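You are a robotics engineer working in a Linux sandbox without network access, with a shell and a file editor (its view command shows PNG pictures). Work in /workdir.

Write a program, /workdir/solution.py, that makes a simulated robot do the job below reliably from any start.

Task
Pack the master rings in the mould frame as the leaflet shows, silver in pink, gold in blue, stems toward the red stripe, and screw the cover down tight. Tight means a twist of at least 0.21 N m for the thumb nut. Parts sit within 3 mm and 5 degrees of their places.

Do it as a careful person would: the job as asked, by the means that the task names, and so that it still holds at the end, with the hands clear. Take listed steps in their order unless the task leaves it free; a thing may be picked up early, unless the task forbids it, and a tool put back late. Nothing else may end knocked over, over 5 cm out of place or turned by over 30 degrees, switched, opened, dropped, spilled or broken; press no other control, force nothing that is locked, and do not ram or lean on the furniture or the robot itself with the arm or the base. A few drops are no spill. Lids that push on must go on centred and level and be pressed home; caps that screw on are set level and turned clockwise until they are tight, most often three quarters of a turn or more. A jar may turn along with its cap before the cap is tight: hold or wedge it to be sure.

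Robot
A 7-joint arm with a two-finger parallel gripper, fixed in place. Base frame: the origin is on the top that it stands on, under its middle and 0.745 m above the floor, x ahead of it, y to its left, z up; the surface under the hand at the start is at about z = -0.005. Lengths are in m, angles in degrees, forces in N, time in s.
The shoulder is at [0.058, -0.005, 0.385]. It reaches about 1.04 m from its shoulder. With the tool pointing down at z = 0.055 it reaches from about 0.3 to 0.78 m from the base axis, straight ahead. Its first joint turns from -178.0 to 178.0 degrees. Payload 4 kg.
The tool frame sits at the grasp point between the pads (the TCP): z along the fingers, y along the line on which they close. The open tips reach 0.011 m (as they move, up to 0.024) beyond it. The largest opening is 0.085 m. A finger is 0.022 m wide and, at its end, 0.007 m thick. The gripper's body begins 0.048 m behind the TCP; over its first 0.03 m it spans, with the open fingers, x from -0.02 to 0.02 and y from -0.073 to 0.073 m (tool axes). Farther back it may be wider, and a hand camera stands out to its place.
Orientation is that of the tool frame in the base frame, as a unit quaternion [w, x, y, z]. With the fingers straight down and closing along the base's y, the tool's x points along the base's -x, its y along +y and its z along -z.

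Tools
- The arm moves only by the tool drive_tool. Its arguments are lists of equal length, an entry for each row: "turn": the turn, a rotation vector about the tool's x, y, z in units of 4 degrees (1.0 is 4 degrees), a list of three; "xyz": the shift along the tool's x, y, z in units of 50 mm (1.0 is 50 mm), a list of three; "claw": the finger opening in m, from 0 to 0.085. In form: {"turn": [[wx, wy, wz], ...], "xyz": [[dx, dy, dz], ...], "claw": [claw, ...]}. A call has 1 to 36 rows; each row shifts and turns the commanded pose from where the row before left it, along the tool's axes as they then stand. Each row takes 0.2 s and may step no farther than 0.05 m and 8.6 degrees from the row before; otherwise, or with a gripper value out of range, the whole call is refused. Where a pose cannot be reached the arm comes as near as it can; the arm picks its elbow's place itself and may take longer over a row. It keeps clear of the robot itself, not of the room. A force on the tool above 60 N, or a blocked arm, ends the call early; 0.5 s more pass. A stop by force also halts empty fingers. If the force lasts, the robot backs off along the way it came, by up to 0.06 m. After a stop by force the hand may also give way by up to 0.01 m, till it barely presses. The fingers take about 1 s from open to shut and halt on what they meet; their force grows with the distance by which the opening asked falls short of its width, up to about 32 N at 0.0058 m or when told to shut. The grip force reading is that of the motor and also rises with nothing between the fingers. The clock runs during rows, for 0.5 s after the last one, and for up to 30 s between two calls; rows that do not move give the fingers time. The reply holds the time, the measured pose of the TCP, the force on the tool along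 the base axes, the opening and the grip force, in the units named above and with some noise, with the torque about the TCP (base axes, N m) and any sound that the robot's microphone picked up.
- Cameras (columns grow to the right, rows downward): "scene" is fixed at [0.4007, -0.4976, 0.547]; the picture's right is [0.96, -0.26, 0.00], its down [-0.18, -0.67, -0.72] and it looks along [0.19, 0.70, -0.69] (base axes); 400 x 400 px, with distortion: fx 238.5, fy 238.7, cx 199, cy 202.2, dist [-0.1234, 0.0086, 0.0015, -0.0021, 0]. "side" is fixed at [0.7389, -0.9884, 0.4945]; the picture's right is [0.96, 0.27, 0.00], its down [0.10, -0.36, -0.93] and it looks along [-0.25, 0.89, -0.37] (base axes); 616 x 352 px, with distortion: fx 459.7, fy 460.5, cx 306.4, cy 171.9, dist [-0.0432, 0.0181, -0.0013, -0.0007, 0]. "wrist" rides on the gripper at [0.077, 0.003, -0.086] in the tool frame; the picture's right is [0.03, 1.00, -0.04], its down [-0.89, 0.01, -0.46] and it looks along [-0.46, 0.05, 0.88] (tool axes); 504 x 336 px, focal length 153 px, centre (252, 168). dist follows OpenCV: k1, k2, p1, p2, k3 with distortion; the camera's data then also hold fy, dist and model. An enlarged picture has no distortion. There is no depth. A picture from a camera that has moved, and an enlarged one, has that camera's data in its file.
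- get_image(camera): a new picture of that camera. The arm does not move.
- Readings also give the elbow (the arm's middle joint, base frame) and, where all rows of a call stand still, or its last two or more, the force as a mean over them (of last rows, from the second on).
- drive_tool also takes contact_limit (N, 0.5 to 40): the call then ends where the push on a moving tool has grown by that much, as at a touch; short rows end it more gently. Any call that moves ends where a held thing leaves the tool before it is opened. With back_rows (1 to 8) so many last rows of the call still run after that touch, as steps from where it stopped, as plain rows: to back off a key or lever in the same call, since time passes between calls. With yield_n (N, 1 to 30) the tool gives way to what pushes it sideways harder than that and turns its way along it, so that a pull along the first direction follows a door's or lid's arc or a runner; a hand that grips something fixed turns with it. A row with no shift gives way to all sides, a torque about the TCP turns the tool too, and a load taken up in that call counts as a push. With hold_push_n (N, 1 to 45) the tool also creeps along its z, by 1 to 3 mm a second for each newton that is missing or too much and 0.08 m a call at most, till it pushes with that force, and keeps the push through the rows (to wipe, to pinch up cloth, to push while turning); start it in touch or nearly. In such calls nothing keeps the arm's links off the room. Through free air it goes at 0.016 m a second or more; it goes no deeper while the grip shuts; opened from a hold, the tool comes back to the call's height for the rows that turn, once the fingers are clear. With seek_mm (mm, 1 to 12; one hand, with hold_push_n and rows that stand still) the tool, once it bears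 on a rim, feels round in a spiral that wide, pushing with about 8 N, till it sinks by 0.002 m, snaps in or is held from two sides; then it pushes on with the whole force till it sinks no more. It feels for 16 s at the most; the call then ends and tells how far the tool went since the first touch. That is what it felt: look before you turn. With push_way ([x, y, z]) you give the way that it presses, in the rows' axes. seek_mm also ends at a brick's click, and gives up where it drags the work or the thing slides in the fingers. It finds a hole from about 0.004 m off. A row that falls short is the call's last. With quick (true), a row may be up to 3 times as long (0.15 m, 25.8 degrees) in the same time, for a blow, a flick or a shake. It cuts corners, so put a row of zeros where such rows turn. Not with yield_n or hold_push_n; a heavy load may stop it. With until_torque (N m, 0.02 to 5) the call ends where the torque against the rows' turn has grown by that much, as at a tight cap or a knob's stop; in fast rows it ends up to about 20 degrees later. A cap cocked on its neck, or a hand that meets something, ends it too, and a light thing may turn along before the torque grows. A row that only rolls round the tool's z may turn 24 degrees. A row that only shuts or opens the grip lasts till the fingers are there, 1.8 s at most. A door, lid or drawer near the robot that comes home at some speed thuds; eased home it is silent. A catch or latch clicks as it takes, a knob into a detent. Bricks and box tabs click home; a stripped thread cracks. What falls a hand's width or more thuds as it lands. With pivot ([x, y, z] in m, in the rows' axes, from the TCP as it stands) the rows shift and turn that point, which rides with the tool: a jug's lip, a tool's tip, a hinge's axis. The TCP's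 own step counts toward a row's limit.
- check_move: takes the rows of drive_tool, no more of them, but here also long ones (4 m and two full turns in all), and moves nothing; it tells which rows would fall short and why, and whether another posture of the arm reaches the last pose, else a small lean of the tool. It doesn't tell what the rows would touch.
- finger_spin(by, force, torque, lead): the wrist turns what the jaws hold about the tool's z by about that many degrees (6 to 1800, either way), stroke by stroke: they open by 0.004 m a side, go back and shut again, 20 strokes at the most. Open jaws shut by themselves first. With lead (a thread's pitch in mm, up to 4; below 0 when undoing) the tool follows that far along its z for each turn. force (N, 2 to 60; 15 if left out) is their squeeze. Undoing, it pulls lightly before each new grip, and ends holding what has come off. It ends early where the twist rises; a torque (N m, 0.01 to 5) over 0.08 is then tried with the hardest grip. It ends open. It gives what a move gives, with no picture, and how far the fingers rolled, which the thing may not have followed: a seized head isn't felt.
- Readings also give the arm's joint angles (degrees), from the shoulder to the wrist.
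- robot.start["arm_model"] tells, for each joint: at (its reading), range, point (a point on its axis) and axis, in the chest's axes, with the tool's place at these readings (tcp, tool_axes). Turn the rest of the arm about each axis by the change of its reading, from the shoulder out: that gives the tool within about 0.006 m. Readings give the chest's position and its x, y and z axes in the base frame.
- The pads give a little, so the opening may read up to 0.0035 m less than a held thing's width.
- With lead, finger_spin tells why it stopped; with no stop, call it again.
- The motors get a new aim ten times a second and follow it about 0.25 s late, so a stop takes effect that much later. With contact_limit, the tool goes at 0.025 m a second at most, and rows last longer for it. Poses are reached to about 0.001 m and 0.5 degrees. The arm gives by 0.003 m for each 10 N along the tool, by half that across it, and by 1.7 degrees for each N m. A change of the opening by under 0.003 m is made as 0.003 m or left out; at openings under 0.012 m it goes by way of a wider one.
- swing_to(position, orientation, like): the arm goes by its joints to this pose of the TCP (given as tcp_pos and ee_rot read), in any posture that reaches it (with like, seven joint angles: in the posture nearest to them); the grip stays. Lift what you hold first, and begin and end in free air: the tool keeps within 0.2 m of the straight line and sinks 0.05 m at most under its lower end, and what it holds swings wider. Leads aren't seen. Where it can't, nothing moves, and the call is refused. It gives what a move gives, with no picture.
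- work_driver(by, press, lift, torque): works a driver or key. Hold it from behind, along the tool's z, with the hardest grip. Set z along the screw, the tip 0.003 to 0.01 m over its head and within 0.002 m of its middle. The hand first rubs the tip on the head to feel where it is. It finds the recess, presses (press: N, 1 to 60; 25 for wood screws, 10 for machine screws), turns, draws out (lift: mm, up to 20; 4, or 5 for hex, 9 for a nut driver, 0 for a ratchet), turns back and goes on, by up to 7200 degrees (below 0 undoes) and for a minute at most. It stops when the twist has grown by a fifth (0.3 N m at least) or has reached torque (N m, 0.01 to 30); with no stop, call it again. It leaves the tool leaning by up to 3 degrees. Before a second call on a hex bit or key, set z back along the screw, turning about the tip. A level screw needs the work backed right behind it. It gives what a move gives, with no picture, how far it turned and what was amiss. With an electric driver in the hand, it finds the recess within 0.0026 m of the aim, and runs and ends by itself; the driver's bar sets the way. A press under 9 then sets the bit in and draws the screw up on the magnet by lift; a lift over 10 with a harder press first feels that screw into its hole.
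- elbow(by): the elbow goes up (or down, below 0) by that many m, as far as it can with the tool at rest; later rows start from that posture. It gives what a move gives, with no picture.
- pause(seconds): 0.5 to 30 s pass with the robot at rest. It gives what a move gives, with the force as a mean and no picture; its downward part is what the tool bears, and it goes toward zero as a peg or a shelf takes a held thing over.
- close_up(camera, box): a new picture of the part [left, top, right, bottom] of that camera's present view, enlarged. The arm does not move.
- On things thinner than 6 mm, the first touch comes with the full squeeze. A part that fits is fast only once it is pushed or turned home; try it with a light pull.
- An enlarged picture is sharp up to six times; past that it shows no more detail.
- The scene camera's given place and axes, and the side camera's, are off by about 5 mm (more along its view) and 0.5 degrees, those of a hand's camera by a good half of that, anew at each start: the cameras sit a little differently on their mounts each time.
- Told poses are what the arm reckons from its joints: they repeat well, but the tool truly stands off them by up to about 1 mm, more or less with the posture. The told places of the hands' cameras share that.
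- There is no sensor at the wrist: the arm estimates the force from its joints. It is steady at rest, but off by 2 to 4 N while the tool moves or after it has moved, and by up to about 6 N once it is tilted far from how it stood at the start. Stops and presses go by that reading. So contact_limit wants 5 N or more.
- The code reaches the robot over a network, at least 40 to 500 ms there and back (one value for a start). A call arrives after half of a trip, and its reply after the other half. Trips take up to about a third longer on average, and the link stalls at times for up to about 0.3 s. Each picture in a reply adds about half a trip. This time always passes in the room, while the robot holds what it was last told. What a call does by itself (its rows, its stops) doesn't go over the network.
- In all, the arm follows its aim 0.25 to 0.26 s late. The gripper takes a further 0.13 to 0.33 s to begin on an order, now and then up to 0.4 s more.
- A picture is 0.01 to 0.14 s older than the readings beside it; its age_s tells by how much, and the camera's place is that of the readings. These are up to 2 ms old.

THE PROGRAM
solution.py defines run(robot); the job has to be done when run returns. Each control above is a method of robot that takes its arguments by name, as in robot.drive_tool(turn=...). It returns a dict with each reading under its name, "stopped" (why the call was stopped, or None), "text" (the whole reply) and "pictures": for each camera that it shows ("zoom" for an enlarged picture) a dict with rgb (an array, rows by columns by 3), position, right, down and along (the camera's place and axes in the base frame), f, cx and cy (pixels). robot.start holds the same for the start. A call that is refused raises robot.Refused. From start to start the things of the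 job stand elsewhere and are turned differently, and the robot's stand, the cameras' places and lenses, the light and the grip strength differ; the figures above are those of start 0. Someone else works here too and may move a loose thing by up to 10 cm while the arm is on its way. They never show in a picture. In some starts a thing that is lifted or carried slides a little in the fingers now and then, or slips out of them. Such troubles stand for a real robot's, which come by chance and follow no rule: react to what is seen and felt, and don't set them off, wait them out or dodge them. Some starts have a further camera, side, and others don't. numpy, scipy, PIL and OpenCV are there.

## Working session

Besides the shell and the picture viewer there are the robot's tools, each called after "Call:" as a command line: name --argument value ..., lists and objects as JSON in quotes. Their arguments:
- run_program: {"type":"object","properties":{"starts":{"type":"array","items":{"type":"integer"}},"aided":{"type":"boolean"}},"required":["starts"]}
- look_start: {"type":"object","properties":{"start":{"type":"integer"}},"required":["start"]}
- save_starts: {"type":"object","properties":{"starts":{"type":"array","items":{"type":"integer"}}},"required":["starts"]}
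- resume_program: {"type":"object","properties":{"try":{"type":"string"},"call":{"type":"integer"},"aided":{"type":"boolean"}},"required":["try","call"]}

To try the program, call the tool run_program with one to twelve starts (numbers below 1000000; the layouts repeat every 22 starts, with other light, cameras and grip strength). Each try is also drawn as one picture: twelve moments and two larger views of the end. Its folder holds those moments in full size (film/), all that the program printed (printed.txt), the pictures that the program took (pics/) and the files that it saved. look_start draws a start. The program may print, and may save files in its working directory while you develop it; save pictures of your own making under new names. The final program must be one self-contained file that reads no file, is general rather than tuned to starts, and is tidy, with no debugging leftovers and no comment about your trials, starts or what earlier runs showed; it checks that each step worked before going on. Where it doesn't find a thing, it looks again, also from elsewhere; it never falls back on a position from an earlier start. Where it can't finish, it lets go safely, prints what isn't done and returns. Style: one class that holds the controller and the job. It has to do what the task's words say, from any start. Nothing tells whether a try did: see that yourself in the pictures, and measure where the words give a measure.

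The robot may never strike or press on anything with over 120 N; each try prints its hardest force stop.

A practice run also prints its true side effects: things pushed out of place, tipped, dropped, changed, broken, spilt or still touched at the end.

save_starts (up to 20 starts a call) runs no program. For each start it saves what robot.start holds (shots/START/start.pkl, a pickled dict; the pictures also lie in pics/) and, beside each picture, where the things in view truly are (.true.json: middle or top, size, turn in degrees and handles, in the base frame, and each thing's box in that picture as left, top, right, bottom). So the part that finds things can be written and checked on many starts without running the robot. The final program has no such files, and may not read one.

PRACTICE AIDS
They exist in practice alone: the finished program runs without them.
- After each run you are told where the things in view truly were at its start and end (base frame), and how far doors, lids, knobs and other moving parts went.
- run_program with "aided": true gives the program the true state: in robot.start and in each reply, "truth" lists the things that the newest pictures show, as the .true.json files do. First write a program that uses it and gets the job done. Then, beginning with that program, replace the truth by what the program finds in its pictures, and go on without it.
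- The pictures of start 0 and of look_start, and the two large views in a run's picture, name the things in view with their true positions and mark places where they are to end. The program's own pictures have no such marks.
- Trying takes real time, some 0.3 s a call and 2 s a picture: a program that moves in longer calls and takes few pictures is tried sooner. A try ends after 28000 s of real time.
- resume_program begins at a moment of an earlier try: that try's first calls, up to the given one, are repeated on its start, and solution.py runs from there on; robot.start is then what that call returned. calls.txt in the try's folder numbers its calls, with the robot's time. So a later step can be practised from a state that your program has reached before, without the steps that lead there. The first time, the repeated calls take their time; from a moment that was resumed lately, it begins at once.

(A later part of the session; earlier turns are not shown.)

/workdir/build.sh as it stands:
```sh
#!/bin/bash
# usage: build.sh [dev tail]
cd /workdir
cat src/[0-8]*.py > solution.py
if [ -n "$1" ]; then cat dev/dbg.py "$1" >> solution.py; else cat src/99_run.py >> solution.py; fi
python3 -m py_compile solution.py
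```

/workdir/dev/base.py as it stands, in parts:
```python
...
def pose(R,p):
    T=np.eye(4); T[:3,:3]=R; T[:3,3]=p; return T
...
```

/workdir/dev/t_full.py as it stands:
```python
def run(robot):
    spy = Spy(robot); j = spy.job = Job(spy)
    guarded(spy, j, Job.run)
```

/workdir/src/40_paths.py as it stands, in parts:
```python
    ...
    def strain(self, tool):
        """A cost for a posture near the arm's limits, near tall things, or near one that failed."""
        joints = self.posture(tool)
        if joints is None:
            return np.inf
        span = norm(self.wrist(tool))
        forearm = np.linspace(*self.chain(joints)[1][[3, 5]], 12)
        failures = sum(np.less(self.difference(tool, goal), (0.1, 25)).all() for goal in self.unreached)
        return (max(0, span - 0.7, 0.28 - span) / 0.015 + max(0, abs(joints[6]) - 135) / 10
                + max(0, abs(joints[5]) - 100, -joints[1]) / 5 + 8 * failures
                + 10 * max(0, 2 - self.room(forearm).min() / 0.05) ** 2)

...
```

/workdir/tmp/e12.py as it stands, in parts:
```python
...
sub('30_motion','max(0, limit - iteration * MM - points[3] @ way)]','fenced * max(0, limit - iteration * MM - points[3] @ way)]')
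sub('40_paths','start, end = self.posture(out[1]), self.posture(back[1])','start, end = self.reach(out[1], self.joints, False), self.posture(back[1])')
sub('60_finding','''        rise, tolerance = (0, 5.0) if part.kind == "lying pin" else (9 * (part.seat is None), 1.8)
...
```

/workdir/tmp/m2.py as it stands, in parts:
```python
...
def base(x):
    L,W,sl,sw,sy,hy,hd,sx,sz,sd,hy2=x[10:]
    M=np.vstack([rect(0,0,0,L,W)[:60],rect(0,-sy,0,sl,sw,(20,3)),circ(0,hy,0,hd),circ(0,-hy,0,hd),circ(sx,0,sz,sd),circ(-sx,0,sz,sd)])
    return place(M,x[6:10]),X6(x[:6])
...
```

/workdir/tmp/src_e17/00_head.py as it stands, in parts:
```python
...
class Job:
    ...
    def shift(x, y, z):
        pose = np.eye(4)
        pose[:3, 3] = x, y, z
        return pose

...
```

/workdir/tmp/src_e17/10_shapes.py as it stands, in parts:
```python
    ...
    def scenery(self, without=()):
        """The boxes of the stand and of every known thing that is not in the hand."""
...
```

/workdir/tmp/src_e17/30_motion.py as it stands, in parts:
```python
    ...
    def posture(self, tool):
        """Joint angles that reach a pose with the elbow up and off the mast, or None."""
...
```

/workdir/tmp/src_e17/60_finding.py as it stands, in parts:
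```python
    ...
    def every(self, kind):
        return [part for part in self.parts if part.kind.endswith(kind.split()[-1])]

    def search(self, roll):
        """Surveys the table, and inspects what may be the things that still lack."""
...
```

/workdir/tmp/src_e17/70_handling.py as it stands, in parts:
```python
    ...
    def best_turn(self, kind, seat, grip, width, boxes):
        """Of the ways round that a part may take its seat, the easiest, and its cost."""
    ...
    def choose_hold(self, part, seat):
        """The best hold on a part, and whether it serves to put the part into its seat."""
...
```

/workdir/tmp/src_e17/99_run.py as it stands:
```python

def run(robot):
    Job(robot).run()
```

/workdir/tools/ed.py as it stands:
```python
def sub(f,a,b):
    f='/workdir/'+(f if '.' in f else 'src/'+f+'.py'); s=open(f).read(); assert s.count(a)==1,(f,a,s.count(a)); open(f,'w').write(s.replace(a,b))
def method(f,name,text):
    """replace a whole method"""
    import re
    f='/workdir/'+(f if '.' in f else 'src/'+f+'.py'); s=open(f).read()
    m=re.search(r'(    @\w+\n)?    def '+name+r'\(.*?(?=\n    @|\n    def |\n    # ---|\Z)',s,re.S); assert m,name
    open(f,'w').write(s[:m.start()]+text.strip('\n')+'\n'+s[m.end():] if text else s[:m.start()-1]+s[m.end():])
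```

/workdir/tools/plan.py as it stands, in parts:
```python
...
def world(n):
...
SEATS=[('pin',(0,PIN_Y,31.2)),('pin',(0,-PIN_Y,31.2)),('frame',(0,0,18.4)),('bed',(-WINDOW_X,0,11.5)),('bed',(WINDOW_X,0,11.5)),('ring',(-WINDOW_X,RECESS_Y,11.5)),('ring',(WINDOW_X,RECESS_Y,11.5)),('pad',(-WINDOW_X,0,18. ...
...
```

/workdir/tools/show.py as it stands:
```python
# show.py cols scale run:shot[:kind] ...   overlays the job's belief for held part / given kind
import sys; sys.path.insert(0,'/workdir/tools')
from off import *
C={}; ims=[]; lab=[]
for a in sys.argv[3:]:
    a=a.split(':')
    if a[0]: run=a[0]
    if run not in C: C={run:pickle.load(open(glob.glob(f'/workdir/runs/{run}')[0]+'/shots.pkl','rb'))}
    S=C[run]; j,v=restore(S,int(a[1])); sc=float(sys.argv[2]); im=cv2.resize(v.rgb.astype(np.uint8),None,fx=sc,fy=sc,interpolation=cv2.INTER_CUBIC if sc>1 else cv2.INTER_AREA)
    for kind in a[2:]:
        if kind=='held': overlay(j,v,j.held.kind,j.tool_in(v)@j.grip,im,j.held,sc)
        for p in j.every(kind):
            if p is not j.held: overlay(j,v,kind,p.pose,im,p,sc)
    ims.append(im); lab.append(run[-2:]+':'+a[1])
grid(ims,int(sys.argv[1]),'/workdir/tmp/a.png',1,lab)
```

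```bash
cd /workdir && sed -n 975,990p runs/046_start82/log.txt | cut -c1-230; export OMP_NUM_THREADS=1; cat > tmp/q7.py <<'E'
import sys; sys.path.insert(0,'/workdir/tools')
from plan import *
for n in map(int,sys.argv[1:]):
    j,T=world(n)
    for kind,seat in SEATS:
        ps=[p for p in j.every(kind) if p.seat is None]
        if not ps: continue
        p=ps[0]; seat=j.shift(*np.multiply(seat,j.unit))
        h,direct=j.choose_hold(p,seat)
        if direct:
            t,c=j.best_turn(kind,seat,h.grip,h.width,j.scenery([p]))
            a=j.posture(p.pose@h.pose); b=j.posture(j.base.pose@t@np.linalg.inv(h.grip))
            if b is not None and max(abs(a[6]),abs(b[6]))>150: print(n%22,kind,np.round(a),np.round(b),round(c,1))
        elif kind in('bed','ring'): print(n%22,kind,'relay')
        p.pose,p.seat=j.base.pose@seat,seat
E
(python3 tmp/q7.py 22 23 24 25 26 27 28 29 30 31 > tmp/p1.txt & python3 tmp/q7.py 32 33 34 35 36 37 38 39 40 41 > tmp/p2.txt; wait); cat tmp/p1.txt tmp/p2.txt
```

```text
#752 t1178.1 assemble/install/fetch/pick/set_claw 2  [ 284.7 -192.8   18.1] q [ -4  58  23 132  62  -1   7] F [-1.1, 0.6, 1.8] M [0.03, -0.1, -0.03] gap 45.6 8.8 
#753 t1179.7 assemble/install/fetch/pick/lift 5  [ 285.  -192.8   53.5] q [-10  50  14 133  61   9  11] F [0.0, 0.1, -1.0] M [0.05, -0.14, -0.18] gap 45.6 8.5 
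#754 t1188.1 assemble/install/fetch/set_aside/travel/try_travel 8  [ 283.6 -191.8  253.4] q [-32  16 -14 126  30  50  49] F [-0.5, 0.4, -0.8] M [-0.07, -0.09, -0.2] gap 45.6 8.8 
#755 t1192.6 assemble/install/fetch/set_aside/travel/try_travel/swing 0  [356.9 -98.6 251.9] q [  7  25 -13 126  48  60 -24] F [-2.6, 0.9, 0.7] M [-0.05, -0.28, 0.22] gap 45.6 8.6 
#756 t1197.1 assemble/install/fetch/set_aside/travel/try_travel/swing 0  [422.6  78.4 267.3] q [ 43  35 -14 126  67  70 -97] F [-0.3, 0.6, 0.8] M [-0.07, 0.22, 0.03] gap 45.6 8.5 
#757 t1201.6 assemble/install/fetch/set_aside/travel/try_travel/swing 0  [337.1 342.7 279.9] q [  80   44  -16  126   86   82 -169] F [-1.6, -2.5, -0.4] M [-0.02, 0.0, 0.48] gap 45.6 8.1 
#758 t1202.8 assemble/install/fetch/set_aside/travel/try_travel/swing/rest 0 {'seconds': 0.5} [337.2 342.6 280. ] q [  80   44  -16  126   86   82 -169] F [-1.5, -2.5, -0.4] M [-0.03, 0.01, 0.48] gap 45.6 8.3 
#759 t1205.1 assemble/install/fetch/set_aside/travel/try_travel 8  [337.7 342.9 226.9] q [ 109   54   24  127   83   52 -176] F [-2.7, 0.0, -0.8] M [-0.07, -0.01, 0.16] gap 45.6 9.0 
DBG TROUBLE the hand did not arrive (it fell short) run/run/assemble/install/fetch/set_aside/travel/try_travel/arrive
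#760 t1206.0 assemble/install/withdraw/lift 1  [337.7 343.  227. ] q [ 109   54   23  127   83   52 -176] F [-2.7, 0.1, -0.8] M [-0.07, 0.0, 0.15] gap 45.6 8.4 
#761 t1213.2 assemble/install/set_aside/travel/try_travel 3  [337.5 342.5 280.4] q [ 110   44   24  127   80   54 -166] F [-1.6, -1.0, -2.0] M [-0.09, -0.22, 0.23] gap 45.6 8.8 
#762 t1215.8 assemble/install/set_aside/travel/try_travel/swing 0  [337.5 342.3 279.6] q [  81   44  -15  126   86   81 -170] F [-1.6, -1.5, -2.6] M [-0.05, -0.23, 0.27] gap 45.6 8.5 
#763 t1216.9 assemble/install/set_aside/travel/try_travel/swing/rest 0 {'seconds': 0.5} [337.5 342.3 279.5] q [  81   44  -15  126   86   81 -169] F [-1.5, -1.5, -2.6] M [-0.06, -0.24, 0.26] gap 45.6 8.6 
#764 t1219.2 assemble/install/set_aside/travel/try_travel 8  [337.2 342.8 226. ] q [ 110   54   24  126   82   51 -175] F [-1.5, -2.2, 1.0] M [-0.01, 0.18, 0.37] gap 45.6 8.6 
DBG TROUBLE the hand did not arrive (it fell short) run/run/assemble/install/set_aside/travel/try_travel/arrive
#765 t1220.1 assemble/install/withdraw/lift 1  [337.3 342.8 226. ] q [ 110   54   24  126   82   51 -175] F [-1.4, -2.2, 1.0] M [-0.01, 0.18, 0.37] gap 45.6 8.4 
0 bed [ 45.  55.  -0. 102.   0.  22.  94.] [-31.  49.   1. 137.   4.  -6. 174.] 3.9
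0 bed [ 44.  52.   0. 135.   0.  -7.   6.] [-19.  49.   0. 135.   0.  -5. 166.] 3.1
0 ring [  4.  52.  -0. 108.   0.  21. 169.] [-31.  49.   0. 136.   0.  -5.  -2.] 6.0
0 ring [ 13.  51.   1. 112.   2.  13. 165.] [-22.  49.  -1. 130.  -1.   6. -11.] 6.0
2 ring [ -6.  52.  -5. 112.  -2.   1.  16.] [ -27.   56.    0.   97.   11.   41. -160.] 6.7
9 bed relay
15 bed relay
```

```bash
cd /workdir && export OMP_NUM_THREADS=1 && python3 - <<'E'
import sys; sys.path.insert(0,'tools')
from ed import *
sub('40_paths','''        return (max(0, span - 0.7, 0.28 - span) / 0.015 + max(0, abs(joints[6]) - 135) / 10
                + max(0, abs(joints[5]) - 100, -joints[1]) / 5 + 8 * failures
''','''        flex, roll = np.abs(joints[5:])
        return (max(0, span - 0.7, 0.28 - span) / 0.015 + max(0, flex - 100, -joints[1]) / 5
                + max(0, roll - 135) / 10 + max(0, roll - 160) / 3 + 8 * failures
''')
E
./build.sh; python3 tools/plan.py 22 24; ./build.sh dev/t_full.py
```

```text
0 frame(r0.14,35):t-25 2/0; bed(r0.47,-84):t0 2/9; ring(r0.44,-11):t-5 6/6; ring(r0.45,-13):t-10 5/6; pad(r0.83,-90):RELAY t25 0; -> r0.28 t0 
2 ring(r0.50,11):t15 1/7; pad(r0.85,54):RELAY t45 2; -> r0.28 t0 ; nut(r0.85,27):t45 10/0
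```

Call:
run_program --starts '[66,71,72,73,76,77]' --aided true

```text
start 66: the program ran to its end; ended at 2165 s after 1184 calls; force stops 0; side effects: none; picture: runs/051_start66/film.png
truly, at the start (base frame, m): mould clamp base middle [0.333, -0.129, 0.021], turned 57.0 degrees; double mould frame middle [0.199, 0.033, 0.004], turned -42.0 degrees; cover plate middle [0.525, -0.29, 0.007], turned 144.0 degrees; guide pin middle [0.578, -0.128, 0.017], turned 161.0 degrees; rubber bed middle [0.401, 0.32, 0.0], turned 49.0 degrees; master ring middle [0.486, 0.031, 0.019], turned -97.0 degrees; rubber pad middle [0.367, 0.132, 0.01], turned -42.0 degrees; guide pin middle [0.591, -0.163, 0.017], turned 65.0 degrees; rubber bed middle [0.262, 0.193, 0.0], turned -40.0 degrees; master ring middle [0.486, 0.091, 0.019], turned -91.0 degrees; rubber pad middle [0.862, -0.219, 0.01], turned -15.0 degrees; thumb nut middle [0.531, -0.06, 0.002], turned 24.0 degrees; thumb nut middle [0.715, -0.237, 0.002], turned 33.0 degrees
truly, at the end (base frame, m): mould clamp base middle [0.332, -0.129, 0.021], turned 57.0 degrees; double mould frame middle [0.332, -0.13, 0.017], turned -122.0 degrees; cover plate middle [0.332, -0.13, 0.038], turned -123.0 degrees; guide pin middle [0.302, -0.111, 0.019], turned -123.0 degrees; rubber bed middle [0.315, -0.155, 0.013], turned 57.0 degrees; master ring middle [0.317, -0.156, 0.016], turned 57.0 degrees; rubber pad middle [0.315, -0.155, 0.022], turned -123.0 degrees; guide pin middle [0.362, -0.149, 0.019], turned 31.0 degrees; rubber bed middle [0.348, -0.104, 0.013], turned 58.0 degrees; master ring middle [0.349, -0.105, 0.016], turned 58.0 degrees; rubber pad middle [0.348, -0.104, 0.022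], turned -123.0 degrees; thumb nut middle [0.372, -0.068, 0.037], turned 73.0 degrees; thumb nut middle [0.293, -0.191, 0.037], turned 61.0 degrees; pin block middle [0.6, -0.185, 0.002], turned -69.0 degrees; ring rest middle [0.502, 0.046, 0.008], turned -91.0 degrees
The mould is packed, and both nuts are tight.
real 2438 cpu 180 MB 519

start 71: the program ran to its end; ended at 2116 s after 1054 calls; force stops 0; side effects: none; picture: runs/051_start71/film.png
truly, at the start (base frame, m): mould clamp base middle [0.334, -0.14, 0.024], turned -156.0 degrees; double mould frame middle [0.503, -0.396, 0.007], turned 78.0 degrees; cover plate middle [0.222, 0.093, 0.01], turned 111.0 degrees; guide pin middle [0.542, -0.203, 0.02], turned -129.0 degrees; rubber bed middle [0.148, 0.298, 0.003], turned -154.0 degrees; master ring middle [0.408, 0.024, 0.02], turned -27.0 degrees; rubber pad middle [0.365, 0.217, 0.012], turned -81.0 degrees; guide pin middle [0.561, -0.235, 0.02], turned 63.0 degrees; rubber bed middle [0.307, 0.301, 0.003], turned 133.0 degrees; master ring middle [0.457, -0.001, 0.02], turned -37.0 degrees; rubber pad middle [0.721, -0.375, 0.012], turned -67.0 degrees; thumb nut middle [0.63, -0.439, 0.005], turned -180.0 degrees; thumb nut middle [0.739, -0.228, 0.005], turned -82.0 degrees; pin block middle [0.573, -0.255, 0.005], turned -60.0 degrees
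truly, at the end (base frame, m): mould clamp base middle [0.334, -0.139, 0.024], turned -156.0 degrees; double mould frame middle [0.334, -0.139, 0.02], turned 24.0 degrees; cover plate middle [0.335, -0.139, 0.041], turned 24.0 degrees; guide pin middle [0.349, -0.172, 0.022], turned -163.0 degrees; rubber bed middle [0.362, -0.127, 0.016], turned -156.0 degrees; master ring middle [0.362, -0.125, 0.019], turned -156.0 degrees; rubber pad middle [0.362, -0.127, 0.025], turned -156.0 degrees; guide pin middle [0.32, -0.106, 0.022], turned 40.0 degrees; rubber bed middle [0.307, -0.151, 0.016], turned -156.0 degrees; master ring middle [0.306, -0.149, 0.019], turned -157.0 degrees; rubber pad middle [0.307, -0.152, 0.025], turned 24.0 degrees; thumb nut middle [0.401, -0.11, 0.04], turned 41.0 degrees; thumb nut middle [0.267, -0.169, 0.04], turned -106.0 degrees; pin block middle [0.573, -0.255, 0.005], turned -60.0 degrees; ring rest middle [0.44, 0.024, 0.009], turned -27.0 degrees; leaflet middle [0.651, 0.091, 0.134], turned -54.0 degrees
The mould is packed, and both nuts are tight.
real 2535 cpu 179 MB 519

start 72: the program ran to its end; ended at 2117 s after 1182 calls; force stops 0; side effects: none; picture: runs/051_start72/film.png
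truly, at the start (base frame, m): mould clamp base middle [0.39, -0.104, 0.024], turned -152.0 degrees; double mould frame middle [0.293, 0.023, 0.006], turned -140.0 degrees; cover plate middle [0.536, -0.342, 0.01], turned -118.0 degrees; rubber bed middle [0.47, 0.434, 0.003], turned -102.0 degrees; master ring middle [0.59, -0.184, 0.019], turned 153.0 degrees; rubber pad middle [0.297, 0.218, 0.013], turned -50.0 degrees; guide pin middle [0.477, 0.073, 0.02], turned 47.0 degrees; rubber bed middle [0.3, 0.402, 0.003], turned -163.0 degrees; master ring middle [0.647, -0.213, 0.019], turned 153.0 degrees; rubber pad middle [0.777, -0.126, 0.013], turned -21.0 degrees; thumb nut middle [0.837, -0.217, 0.004], turned -86.0 degrees; thumb nut middle [0.774, -0.071, 0.004], turned 70.0 degrees; ring rest middle [0.612, -0.211, 0.009], turned 153.0 degrees; pin block middle [0.461, 0.089, 0.005], turned 136.0 degrees
truly, at the end (base frame, m): mould clamp base middle [0.39, -0.104, 0.024], turned -152.0 degrees; double mould frame middle [0.389, -0.105, 0.019], turned -152.0 degrees; cover plate middle [0.39, -0.105, 0.041], turned -152.0 degrees; guide pin middle [0.406, -0.136, 0.022], turned 118.0 degrees; rubber bed middle [0.416, -0.09, 0.016], turned -152.0 degrees; master ring middle [0.415, -0.088, 0.018], turned -151.0 degrees; rubber pad middle [0.416, -0.091, 0.025], turned -152.0 degrees; guide pin middle [0.373, -0.073, 0.022], turned 28.0 degrees; rubber bed middle [0.363, -0.119, 0.016], turned -152.0 degrees; master ring middle [0.361, -0.118, 0.018], turned -152.0 degrees; rubber pad middle [0.362, -0.119, 0.025], turned 28.0 degrees; thumb nut middle [0.455, -0.07, 0.04], turned -178.0 degrees; thumb nut middle [0.326, -0.139, 0.04], turned 73.0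 degrees; ring rest middle [0.612, -0.211, 0.009], turned 153.0 degrees; pin block middle [0.462, 0.09, 0.005], turned 135.0 degrees; wooden block middle [0.776, -0.125, 0.004], turned -21.0 degrees
The mould is packed, and both nuts are tight.
real 2508 cpu 189 MB 519

start 73: the program ran to its end; ended at 2568 s after 1445 calls; force stops 0; side effects: none; picture: runs/051_start73/film.png
truly, at the start (base frame, m): mould clamp base middle [0.427, 0.146, 0.02], turned -100.0 degrees; double mould frame middle [0.239, 0.135, 0.003], turned 1.0 degrees; cover plate middle [0.656, 0.11, 0.006], turned -19.0 degrees; guide pin middle [0.601, 0.242, 0.016], turned 153.0 degrees; rubber bed middle [0.034, 0.448, -0.001], turned 88.0 degrees; master ring middle [0.417, 0.374, 0.017], turned 5.0 degrees; rubber pad middle [0.062, 0.302, 0.009], turned -3.0 degrees; guide pin middle [0.639, 0.248, 0.016], turned 175.0 degrees; rubber bed middle [0.134, 0.393, -0.001], turned -95.0 degrees; master ring middle [0.355, 0.371, 0.017], turned -4.0 degrees; rubber pad middle [0.729, 0.42, 0.009], turned 10.0 degrees; thumb nut middle [0.816, 0.234, 0.001], turned 92.0 degrees; thumb nut middle [0.536, 0.334, 0.001], turned -88.0 degrees; ring rest middle [0.386, 0.386, 0.006], turned 5.0 degrees; pin block middle [0.662, 0.252, 0.001], turned 9.0 degrees; leaflet middle [0.429, 0.536, 0.133], turned 4.0 degrees
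truly, at the end (base frame, m): mould clamp base middle [0.426, 0.147, 0.02], turned -100.0 degrees; double mould frame middle [0.427, 0.147, 0.016], turned 79.0 degrees; cover plate middle [0.426, 0.147, 0.038], turned 80.0 degrees; guide pin middle [0.462, 0.14, 0.018], turned 171.0 degrees; rubber bed middle [0.433, 0.177, 0.013], turned -101.0 degrees; master ring middle [0.431, 0.179, 0.015], turned -101.0 degrees; rubber pad middle [0.433, 0.177, 0.021], turned 79.0 degrees; guide pin middle [0.391, 0.153, 0.018], turned -161.0 degrees; rubber bed middle [0.421, 0.117, 0.013], turned -101.0 degrees; master ring middle [0.419, 0.118, 0.015], turned -101.0 degrees; rubber pad middle [0.421, 0.117, 0.021], turned -101.0 degrees; thumb nut middle [0.413, 0.074, 0.037], turned 83.0 degrees; thumb nut middle [0.44, 0.219, 0.037], turned -25.0 degrees; pin block middle [0.662, 0.252, 0.001], turned 9.0 degrees; ring rest middle [0.389, 0.388, 0.006], turned 6.0 degrees; leaflet middle [0.429, 0.536, 0.133], turned 4.0 degrees
The mould is packed, and both nuts are tight.
real 2641 cpu 210 MB 519

start 76: the program ran to its end; ended at 1340 s after 880 calls; force stops 1, the hardest at 60 N; side effects: none; picture: runs/051_start76/film.png
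truly, at the start (base frame, m): mould clamp base middle [0.517, -0.132, 0.019], turned -45.0 degrees; double mould frame middle [0.668, -0.314, 0.002], turned 146.0 degrees; cover plate middle [0.38, 0.037, 0.006], turned 139.0 degrees; guide pin middle [0.622, -0.026, 0.015], turned 161.0 degrees; rubber bed middle [0.269, -0.111, -0.001], turned -83.0 degrees; master ring middle [0.762, -0.263, 0.016], turned 131.0 degrees; rubber pad middle [0.311, 0.16, 0.008], turned -65.0 degrees; guide pin middle [0.593, -0.002, 0.015], turned 48.0 degrees; rubber bed middle [0.484, 0.272, -0.001], turned -100.0 degrees; master ring middle [0.724, -0.219, 0.016], turned 132.0 degrees; rubber pad middle [0.892, -0.271, 0.008], turned -66.0 degrees; thumb nut middle [0.772, -0.206, 0.0], turned -146.0 degrees; thumb nut middle [0.648, -0.165, 0.0], turned 155.0 degrees; ring rest middle [0.733, -0.249, 0.005], turned 132.0 degrees; pin block middle [0.575, 0.012, 0.0], turned 141.0 degrees; leaflet middle [0.714, 0.087, 0.135], turned -42.0 degrees
truly, at the end (base frame, m): mould clamp base middle [0.517, -0.132, 0.019], turned -45.0 degrees; double mould frame middle [0.517, -0.132, 0.015], turned -44.0 degrees; cover plate middle [0.38, 0.037, 0.006], turned 139.0 degrees; guide pin middle [0.492, -0.157, 0.017], turned -105.0 degrees; rubber bed middle [0.496, -0.111, 0.011], turned -45.0 degrees; master ring middle [0.495, -0.113, 0.014], turned -44.0 degrees; rubber pad middle [0.311, 0.16, 0.008], turned -65.0 degrees; guide pin middle [0.542, -0.107, 0.017], turned 166.0 degrees; rubber bed middle [0.539, -0.153, 0.011], turned -44.0 degrees; master ring middle [0.525, -0.162, 0.022], turned -48.0 degrees; rubber pad middle [0.892, -0.271, 0.008], turned -66.0 degrees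; thumb nut middle [0.772, -0.206, 0.0], turned -146.0 degrees; thumb nut middle [0.648, -0.165, 0.0], turned 155.0 degrees; pin block middle [0.575, 0.012, 0.0], turned 141.0 degrees; ring rest middle [0.733, -0.25, 0.005], turned 132.0 degrees; leaflet middle [0.714, 0.087, 0.135], turned -42.0 degrees
Not done: the ring slipped out of the fingers; not in place: gold ring, pink pad, blue pad, cover, nut, nut.
real 1217 cpu 233 MB 520

start 77: the program ran to its end; ended at 1664 s after 1034 calls; force stops 0; side effects: none; picture: runs/051_start77/film.png
truly, at the start (base frame, m): mould clamp base middle [0.491, 0.157, 0.022], turned -17.0 degrees; double mould frame middle [0.263, 0.15, 0.004], turned -6.0 degrees; cover plate middle [0.523, -0.019, 0.008], turned -25.0 degrees; guide pin middle [0.649, 0.252, 0.018], turned -174.0 degrees; rubber bed middle [0.14, 0.451, 0.001], turned -124.0 degrees; master ring middle [0.429, 0.286, 0.017], turned -5.0 degrees; rubber pad middle [0.202, 0.267, 0.011], turned 19.0 degrees; guide pin middle [0.684, 0.263, 0.018], turned -42.0 degrees; rubber bed middle [0.024, 0.366, 0.001], turned -174.0 degrees; master ring middle [0.488, 0.272, 0.017], turned -12.0 degrees; rubber pad middle [0.735, 0.135, 0.011], turned 12.0 degrees; thumb nut middle [0.481, 0.355, 0.003], turned -177.0 degrees; thumb nut middle [0.712, 0.263, 0.018], turned -162.0 degrees; leaflet middle [0.478, 0.48, 0.125], turned -2.0 degrees; wooden block middle [0.202, 0.267, 0.002], turned 19.0 degrees; talc jar middle [0.051, 0.545, 0.044], turned 23.0 degrees
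truly, at the end (base frame, m): mould clamp base middle [0.491, 0.157, 0.022], turned -17.0 degrees; double mould frame middle [0.492, 0.158, 0.018], turned 163.0 degrees; cover plate middle [0.523, -0.019, 0.008], turned -25.0 degrees; guide pin middle [0.502, 0.192, 0.02], turned -136.0 degrees; rubber bed middle [0.463, 0.166, 0.014], turned -17.0 degrees; master ring middle [0.462, 0.164, 0.017], turned -17.0 degrees; rubber pad middle [0.202, 0.267, 0.011], turned 19.0 degrees; guide pin middle [0.481, 0.124, 0.02], turned -17.0 degrees; rubber bed middle [0.522, 0.149, 0.014], turned -17.0 degrees; master ring middle [0.527, 0.146, 0.021], turned 0.0 degrees; rubber pad middle [0.735, 0.135, 0.011], turned 12.0 degrees; thumb nut middle [0.481, 0.355, 0.003], turned -177.0 degrees; thumb nut middle [0.711, 0.263, 0.018], turned -162.0 degrees; ring rest middle [0.461, 0.292, 0.007], turned -12.0 degrees; wooden block middle [0.735, 0.135, 0.002], turned 12.0 degrees; pin block middle [0.706, 0.27, 0.003], turned 18.0 degrees
Not done: the ring has moved; not in place: gold ring, pink pad, blue pad, cover, nut, nut.
real 1723 cpu 251 MB 518
```

```bash
cd /workdir && for s in 66 71 72 73 76 77; do echo == $s; grep -nE "TROUBLE" runs/051_start$s/log.txt | sed 's#run/run/assemble/install/##' | cut -c1-150; done
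```

```text
== 66
537:DBG TROUBLE the bed slipped out of the fingers place/feel/move/follow/note
676:DBG TROUBLE the fingers missed the ring fetch/pick
726:DBG TROUBLE the ring slipped out of the fingers fetch/pick/lift/move/follow/note
848:DBG TROUBLE the ring has moved fetch/pick/close_in
== 71
933:DBG TROUBLE the nut is not where it was fetch/pick/close_in
== 72
418:DBG TROUBLE the frame is not where it was fetch/pick/close_in
597:DBG TROUBLE the bed slipped out of the fingers place/close_in/face/try_travel/swing/note
== 73
429:DBG TROUBLE the frame slipped out of the fingers fetch/pick/lift/move/follow/note
542:DBG TROUBLE the bed slipped out of the fingers place/close_in/face/try_travel/swing/note
598:DBG TROUBLE the bed slipped out of the fingers fetch/set_aside/travel/try_travel/swing/note
829:DBG TROUBLE the fingers missed the ring fetch/pick
876:DBG TROUBLE the ring slipped out of the fingers fetch/pick/lift/move/follow/note
933:DBG TROUBLE the ring has moved fetch/pick/close_in
1132:DBG TROUBLE the pad slipped out of the fingers place/close_in/face/try_travel/swing/note
1183:DBG TROUBLE the pad slipped out of the fingers place/close_in/face/try_travel/follow/note
1452:DBG TROUBLE the fingers do not get round the nut fetch/pick
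== 76
726:DBG TROUBLE the ring slipped out of the fingers place/close_in/try_travel/move/follow/note
776:DBG TROUBLE the ring slipped out of the fingers fetch/pick/lift/move/follow/note
826:DBG TROUBLE the ring slipped out of the fingers fetch/pick/lift/move/follow/note
877:DBG TROUBLE the fingers do not get round the ring fetch/pick
931:DBG TROUBLE the ring slipped out of the fingers fetch/pick/lift/move/follow/note
985:DBG TROUBLE the ring slipped out of the fingers fetch/pick/lift/move/follow/note
1041:DBG TROUBLE the ring slipped out of the fingers fetch/pick/lift/move/follow/note
1093:DBG TROUBLE the ring slipped out of the fingers fetch/pick/lift/move/follow/note
1150:DBG TROUBLE the ring slipped out of the fingers fetch/pick/lift/move/follow/note
== 77
577:DBG TROUBLE the bed does not sit in its place confirm
642:DBG TROUBLE the bed slipped out of the fingers fetch/pick/lift/move/follow/note
784:DBG TROUBLE the bed slipped out of the fingers place/settle/follow/note
948:DBG TROUBLE the ring slipped out of the fingers place/settle/follow/note
1001:DBG TROUBLE the ring does not sit in its place confirm
1053:DBG TROUBLE the ring has moved fetch/pick/close_in
1108:DBG TROUBLE the ring slipped out of the fingers fetch/pick/lift/move/follow/note
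1162:DBG TROUBLE the fingers do not get round the ring fetch/pick
1213:DBG TROUBLE the fingers do not get round the ring fetch/pick
1267:DBG TROUBLE the fingers do not get round the ring fetch/pick
1316:DBG TROUBLE the ring slipped out of the fingers fetch/pick/lift/move/follow/note
1362:DBG TROUBLE the ring has moved fetch/pick/close_in
```

```bash
cd /workdir && f() { sed -n "$2p" runs/051_start$1/log.txt | grep -vE "swing|try_travel" | sed 's#assemble/install/##; s#run/run/##; s/ M \[[^]]*\]//; s/  */ /g' | cut -c1-190; }; f 66 640,730; echo; f 73 812,832
```

```text
#517 t884.8 confirm/probe/set_claw 2 [330.9 -93.4 82.6] q [-19 40 0 137 -6 3 -97] F [-2.3, -1.4, 2.1] gap 0.0 26.2 
#518 t886.8 confirm/probe/feel 6 {'contact_limit': 12} [332.1 -94.9 55.4] q [-20 46 0 136 -6 -2 -97] F [0.4, 0.5, 3.2] gap 0.0 27.1 
#519 t890.9 confirm/probe/feel 25 {'contact_limit': 6} [331.9 -94.6 43. ] q [-20 48 -1 137 -6 -5 -96] F [1.7, 0.2, 1.9] gap 0.0 27.2 stopped in row 17: the force on the tool changed by as mu
#520 t892.1 confirm/probe/rest 0 {'seconds': 0.5} [331.9 -94.6 43. ] q [-20 48 -1 137 -6 -5 -96] F [1.7, 0.3, 1.6] gap 0.0 26.4 
#521 t893.8 confirm/probe/lift 5 [332. -93.8 82.8] q [-19 40 0 137 -7 3 -96] F [-1.8, -0.4, -1.1] gap 0.0 26.8 
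DBG probe 0.28 cpu 0.1
#523 t896.1 confirm/probe/set_claw 2 [ 363.9 -115.4 83. ] q [-20 41 2 130 -7 9 -95] F [-0.5, 1.6, 2.0] gap 0.0 27.1 
#524 t898.1 confirm/probe/feel 6 {'contact_limit': 12} [ 364.2 -114.7 54.2] q [-20 46 1 130 -7 5 -94] F [-1.1, -1.2, 2.0] gap 0.0 26.7 
#525 t901.8 confirm/probe/feel 24 {'contact_limit': 6} [ 364.4 -114.7 42.9] q [-21 48 0 130 -8 3 -94] F [0.5, 0.0, 2.4] gap 0.0 27.1 stopped in row 15: the force on the tool changed by as mu
#526 t903.0 confirm/probe/rest 0 {'seconds': 0.5} [ 364.4 -114.7 42.9] q [-21 48 0 130 -8 3 -94] F [0.6, 0.2, 2.5] gap 0.0 26.6 
#527 t904.7 confirm/probe/lift 5 [ 363.8 -114.3 82.5] q [-20 41 2 130 -8 9 -94] F [0.6, 0.1, -0.8] gap 0.0 27.0 
DBG probe 0.18 cpu 0.0
#529 shot 133 confirm/sight/look
DBG sight frame None r0.015 [ 332. -130.1 25.4] 57.6 [ 1. nan 1. 1.] cpu 0.0
DBG confirm bed [ 0.2 0.5 -0. ] TRUE [ 0.3 0.5 -0.2] yaw 0.4 tilt 0/0 cpu 1.0
DBG choose_hold ring yaw -90 tilt -5 direct True cpu 0.3
#530 t909.1 fetch/pick/set_claw 2 [354. -89.6 107.4] q [-15 36 2 133 -6 11 -92] F [1.5, -2.2, -0.1] gap 28.7 0.0 
#536 shot 134 fetch/pick/close_in/sight/look
DBG sight ring silver r0.015 [499. 28.6 21.2] -96.6 [1. 1.] cpu 0.0
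#538 shot 135 fetch/pick/close_in/sight/look
DBG sight ring silver r0.015 [499.2 29. 22. ] -97.1 [0.93 1. ] cpu 0.0
DBG measure ring [498.9 29.2 22.5] -96.7 True TRUE [-0.3 0.3 -0.6] yaw -0.3 tilt 0/0 cpu 0.0
DBG close_in ring [498.9 29.1 22.5] -96.8 TRUE [-0.4 0.3 -0.6] yaw -0.2 tilt 0/0 cpu 0.3
#539 t931.9 fetch/pick/settle 4 [497.7 29.2 49.6] q [ 2 50 -3 113 14 13 155] F [0.6, -0.8, 1.4] gap 28.7 0.0 
#540 t933.2 fetch/pick/feel 3 {'contact_limit': 7} [497.6 29.3 43.5] q [ 2 50 -3 113 15 12 155] F [0.4, -0.4, 3.0] gap 28.7 0.0 
#541 t934.8 fetch/pick/set_claw 2 [498.5 29.5 46.2] q [ 2 50 -3 113 15 13 155] F [0.6, 0.2, 2.0] gap 0.0 28.0 stopped in row 2: the held thing left the tool; the commanded pose is 
DBG TROUBLE the fingers missed the ring fetch/pick
#542 t936.4 withdraw/set_claw 2 [499.1 30. 46.4] q [ 2 50 -3 113 15 13 155] F [-0.1, 0.5, 3.6] gap 12.8 0.1 
#543 t938.9 withdraw/lift 8 [498.4 29.9 105.7] q [ -2 42 -8 113 18 21 152] F [-1.2, -0.9, 0.4] gap 12.8 0.1 
#549 shot 136 find_again/inspect/sight/look
DBG sight base None r0.020 [ 331.9 -129.4 7.6] 57.2 [0.86 1. nan 0.88] cpu 0.0
#554 shot 137 find_again/inspect/sight/look
DBG sight base None r0.020 [ 332. -129.8 7.6] 57.2 [1. 1. nan 0.96] cpu 0.0
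DBG measure base [ 332. -129.6 7.6] 57.2 True TRUE [ 1. -0.5 -0.1] yaw -0.2 tilt 0/0 cpu 0.0
DBG find_again base True [ 332. -129.6 7.6] 57.2 cpu 2.0
#559 shot 138 find_again/inspect/sight/look
DBG sight ring silver r0.020 [499.3 13.2 22.5] -94.9 [1. 1.] cpu 0.1
#561 shot 139 find_again/inspect/sight/look
DBG sight ring silver r0.020 [499.5 13.7 21.2] -95.1 [1. 1.] cpu 0.0
DBG measure ring [499.6 13.3 22.3] -95.0 True TRUE [-0.6 0.6 -0.4] yaw -0.0 tilt 0/0 cpu 0.0
DBG find_again ring True [499.6 13.3 22.3] -95.0 cpu 0.4
DBG choose_hold ring yaw -90 tilt 0 direct True cpu 0.6
#562 t979.3 fetch/pick/set_claw 2 [502.2 13.3 120.9] q [ 2 42 0 107 0 31 -44] F [0.0, -0.7, 1.0] gap 12.8 0.1 
#568 shot 140 fetch/pick/close_in/sight/look
DBG sight ring silver r0.015 [499.6 12.7 21.2] -94.6 [1. 1.] cpu 0.0
#570 shot 141 fetch/pick/close_in/sight/look
DBG sight ring silver r0.015 [499.7 13.4 21.8] -95.5 [1. 1.] cpu 0.0
DBG measure ring [498.6 13.7 23.4] -94.9 True TRUE [-0.3 1.6 -1.5] yaw -0.1 tilt 0/0 cpu 0.0
DBG close_in ring [498.5 13.7 23.4] -94.9 TRUE [-0.3 1.8 -1.5] yaw -0.1 tilt 0/0 cpu 0.3
#571 t999.2 fetch/pick/settle 4 [474.8 15.7 49.4] q [ -4 50 -9 112 21 19 153] F [-0.5, 0.8, 1.7] gap 12.8 0.0 
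#572 t1000.8 fetch/pick/settle 4 [475.5 15.9 49. ] q [ -4 50 -9 112 22 19 153] F [-0.1, -1.0, 1.7] gap 12.8 0.0 
#573 t1002.1 fetch/pick/feel 3 {'contact_limit': 7} [476.1 16.1 43.7] q [ -4 51 -9 112 22 18 153] F [0.5, 0.4, 2.3] gap 12.8 0.0 
#574 t1003.7 fetch/pick/settle 4 [475.4 15.4 43.3] q [ -4 51 -8 113 22 18 152] F [-0.6, 0.7, 0.5] gap 12.8 0.2 
#575 t1005.3 fetch/pick/settle 4 [475.4 15.7 42.8] q [ -4 51 -8 113 22 18 152] F [0.6, -1.5, 2.3] gap 12.8 0.0 
#576 t1007.0 fetch/pick/set_claw 2 [475.3 15.7 42.9] q [ -4 51 -8 113 22 18 152] F [0.2, -1.4, 2.7] gap 0.0 24.9 
#577 t1008.0 fetch/pick/lift 5 [475. 15.5 54.9] q [ -4 49 -9 113 22 19 152] F [0.2, -0.4, -0.6] gap 0.0 27.9 stopped in row 2: the held thing left the tool; the commanded pose is 
DBG TROUBLE the ring slipped out of the fingers fetch/pick/lift/move/follow/note
#578 t1009.5 withdraw/set_claw 2 [475. 15.5 54.8] q [ -4 49 -9 113 22 19 152] F [0.3, -0.2, -0.5] gap 12.8 0.0 
#579 t1011.9 withdraw/lift 8 [474.7 15.6 115.2] q [ -8 42 -14 113 21 28 154] F [-0.8, 0.6, -0.3] gap 12.8 0.0 

DBG confirm bed [-0.2 -0.3 0. ] TRUE [ 0.1 -0.8 0.5] yaw -0.5 tilt 0/0 cpu 1.1
DBG choose_hold ring yaw -90 tilt -5 direct True cpu 0.1
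#640 t1105.0 fetch/pick/set_claw 2 [382.2 166.7 111.2] q [ 28 38 1 123 -1 19 -49] F [-0.2, -0.8, 1.2] gap 30.1 0.0 
#645 shot 158 fetch/pick/close_in/sight/look
DBG sight ring silver r0.015 [415.1 387.8 19. ] 5.3 [1. 1.] cpu 0.0
#647 shot 159 fetch/pick/close_in/sight/look
DBG sight ring silver r0.015 [415.3 387.9 20. ] 5.4 [1. 1.] cpu 0.0
DBG measure ring [415.2 387.4 20.5] 5.4 True TRUE [ 0.5 -0. -0.6] yaw -0.4 tilt 0/0 cpu 0.0
DBG close_in ring [415.3 387.4 20.5] 5.4 TRUE [ 0.4 -0. -0.6] yaw -0.4 tilt 0/0 cpu 0.2
#648 t1117.8 fetch/pick/settle 4 [415.2 386.2 47.2] q [ 45 55 0 94 -9 28 -122] F [-2.0, 1.1, 0.9] gap 30.1 0.1 
#649 t1119.0 fetch/pick/feel 2 {'contact_limit': 7} [415.3 386.2 41.7] q [ 45 56 0 94 -9 28 -122] F [-0.5, 0.1, 0.4] gap 30.1 0.0 
#650 t1121.0 fetch/pick/set_claw 2 [415.8 386.7 43.9] q [ 45 56 0 94 -9 28 -122] F [1.4, -1.0, 6.7] gap 0.0 25.8 
DBG TROUBLE the fingers missed the ring fetch/pick
#651 t1122.4 withdraw/set_claw 2 [415.7 386.9 44.5] q [ 45 56 0 94 -9 27 -122] F [-1.7, -0.2, 5.9] gap 10.9 3.0 
#652 t1123.5 withdraw/lift 8 [415.4 386.1 58.9] q [ 46 54 1 94 -9 29 -122] F [0.1, -1.2, 2.7] gap 11.5 0.1 stopped in row 3: the held thing left the tool; the commanded pose is 
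```

```bash
cd /workdir && cat > tools/ringstat.py <<'E'
import glob,re,sys
for f in sorted(glob.glob(sys.argv[1])):
    L=open(f).read().splitlines(); out=[]
    for i,l in enumerate(L):
        m=re.match(r'DBG choose_hold ring yaw (\S+) tilt (\S+) direct (\S+)',l)
        if not m: continue
        ci=fe=cl=None; res='ok'
        for k in L[i+1:i+90]:
            if 'choose_hold' in k or 'DBG place' in k: break
            if k.startswith('DBG close_in ring'): ci=k
            if 'pick/feel' in k or 'pick/settle' in k: fe=k
            if 'pick/set_claw' in k and fe: cl=k
            if 'TROUBLE' in k: res=k[12:50]+' '+k.split('install/')[-1][:22]; break
        if not(ci and cl): continue
        p=[float(x) for x in re.search(r'\[([^\]]*)\]',ci)[1].split()]
        if not 12<p[2]<30: continue
        t=re.search(r'TRUE \[([^\]]*)\]',ci); z0,z1=[float(re.search(r'\[([^\]]*)\] q',x)[1].split()[2]) for x in (fe,cl)]
        out.append(f"t{m[2]} d{24+p[2]-z0:.1f} err[{' '.join(t[1].split()) if t else ''}] up{z1-z0:.1f} g{re.search(r'gap (.....)',cl)[1].split()[0]} {res}")
    print(f[5:-8],' | '.join(out[:3]))
E
python3 tools/ringstat.py 'runs/0[3-5][1456]_start[4-8]?/log.txt' | cut -c1-260; python3 tools/show.py 3 1 051_start66:134 :135 :138 :139 051_start73:158 :159
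```

```text
031_start45 t0 d3.5 err[0.3 0.5 0.5] up-0.3 g22.8 ok | t0 d3.6 err[0.1 0.5 0.6] up-0.2 g22.8 ok
031_start46 t-5 d2.9 err[-0.6 0.2 0.4] up-0.3 g22.0 ok | t15 d2.4 err[-0.2 -0.2 1.] up-0.1 g22.0 ok
031_start47 t0 d3.4 err[-0.2 -0.1 -0.7] up0.1 g22.1 ok | t0 d3.6 err[0.7 -0.7 -0.] up0.1 g22.1 ok
031_start48 t0 d3.5 err[-0.7 -1. -0.4] up0.1 g21.3 ok | t0 d3.7 err[-0.4 -0.7 -0.3] up0.1 g21.3 ok
031_start52 t0 d3.4 err[-0.3 -0.5 1.] up-0.5 g21.3 ok | t0 d3.9 err[0.2 -0.1 1.3] up-0.2 g21.3 ok
031_start53 t0 d3.8 err[0.4 0.6 0.4] up0.0 g21.7 ok | t5 d2.8 err[-0.3 1.4 1.2] up-0.5 g21.7 ok
034_start56 t0 d3.9 err[-0.4 0. 0.7] up1.0 g21.3 ok | t0 d3.7 err[-0.1 0.1 0.7] up0.0 g21.3 the ring slipped out of the fingers ru place/close_in/face/tr
034_start57 t0 d3.9 err[-0.8 -0.2 -0.4] up-0.2 g22.8 the ring slipped out of the fingers ru place/settle/follow/no | t0 d3.4 err[-0.9 -0.2 -0.7] up0.0 g22.8 the ring slipped out of the fingers ru place/settle/follow/no
034_start58 
034_start59 
034_start60 
034_start61 
035_start58 
035_start59 
035_start60 
035_start61 
035_start62 
035_start63 
036_start60 
041_start47 
044_start47 
045_start47 
046_start80 t0 d3.8 err[0.1 -0.7 0.] up0.0 g23.2 the ring slipped out of the fingers ru place/close_in/face/tr | t0 d3.8 err[0.2 -0.3 0.2] up0.2 g23.2 the ring slipped out of the fingers ru place/close_in/face/tr
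046_start81 t0 d3.7 err[-0.3 -0.6 -0.3] up0.0 g22.4 the ring slipped out of the fingers ru place/feel/move/follow | t0 d3.7 err[0.1 -0.2 -1.4] up1.6 g0.0 the fingers missed the ring run/run/as fetch/pick | t10 d2.8 err[0.5 -0.4 1.2] up0.2 g22.4 the ring slippe
046_start82 
046_start83 t10 d2.6 err[-0.5 0.2 1.2] up0.3 g22.4 the ring slipped out of the fingers ru place/close_in/try_tra | t0 d3.7 err[0. 0.8 0.9] up-0.2 g22.4 the ring slipped out of the fingers ru place/close_in/try_tra | t0 d8.6 err[-0.1 0.9 -0.] up4.6 g0.0 the fin
046_start84 t0 d4.0 err[-0.1 -0.6 0.1] up-0.5 g21.6 the ring slipped out of the fingers ru place/close_in/face/tr
046_start85 t5 d3.2 err[-0.4 0.5 0.3] up0.0 g22.4 the ring slipped out of the fingers ru place/close_in/face/tr | t0 d4.1 err[0. 0.4 1.] up0.0 g22.4 ok
051_start66 t-5 d3.0 err[-0.4 0.3 -0.6] up2.7 g0.0 the fingers missed the ring run/run/as fetch/pick | t0 d4.6 err[-0.3 1.8 -1.5] up0.1 g0.0 the ring slipped out of the fingers ru fetch/pick/lift/move/f | t0 d3.9 err[0.1 0.5 0.3] up0.1 g21.2 ok
051_start71 t0 d3.6 err[-0.2 -0.6 -0.4] up0.0 g21.2 ok | t0 d4.1 err[0.3 -0.1 0.4] up1.0 g21.2 ok
051_start72 t0 d3.2 err[-0.2 0.2 -0.3] up-0.1 g21.3 ok | t0 d3.7 err[-0.6 -0.2 -0.5] up-0.2 g21.3 ok
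051_start73 t-5 d2.8 err[0.4 -0. -0.6] up2.2 g0.0 the fingers missed the ring run/run/as fetch/pick | t0 d4.8 err[-0.1 -0.2 -0.3] up0.4 g0.0 the ring slipped out of the fingers ru fetch/pick/lift/move/f | t5 d4.4 err[-0.2 -0.7 0.3] up0.2 g21.7 ok
051_start76 t10 d2.8 err[0. 0. 0.2] up0.0 g20.8 ok | t0 d3.9 err[-0.5 -0.7 -0.1] up-0.1 g20.8 the ring slipped out of the fingers ru place/close_in/try_tra | t5 d1.1 err[0.4 0.7 -0.8] up1.5 g0.0 the ring slipped out of the fingers ru fetch/pick/lift/move/f
051_start77 t0 d3.9 err[0.2 0.2 0.5] up0.0 g21.2 ok | t0 d3.3 err[0.5 1.2 0.5] up0.0 g21.2 the ring slipped out of the fingers ru place/settle/follow/no | t9 d2.5 err[0.2 0.7 0.7] up2.3 g0.0 the ring slipped out of the fingers ru fetch/pick/lift/move/f
```

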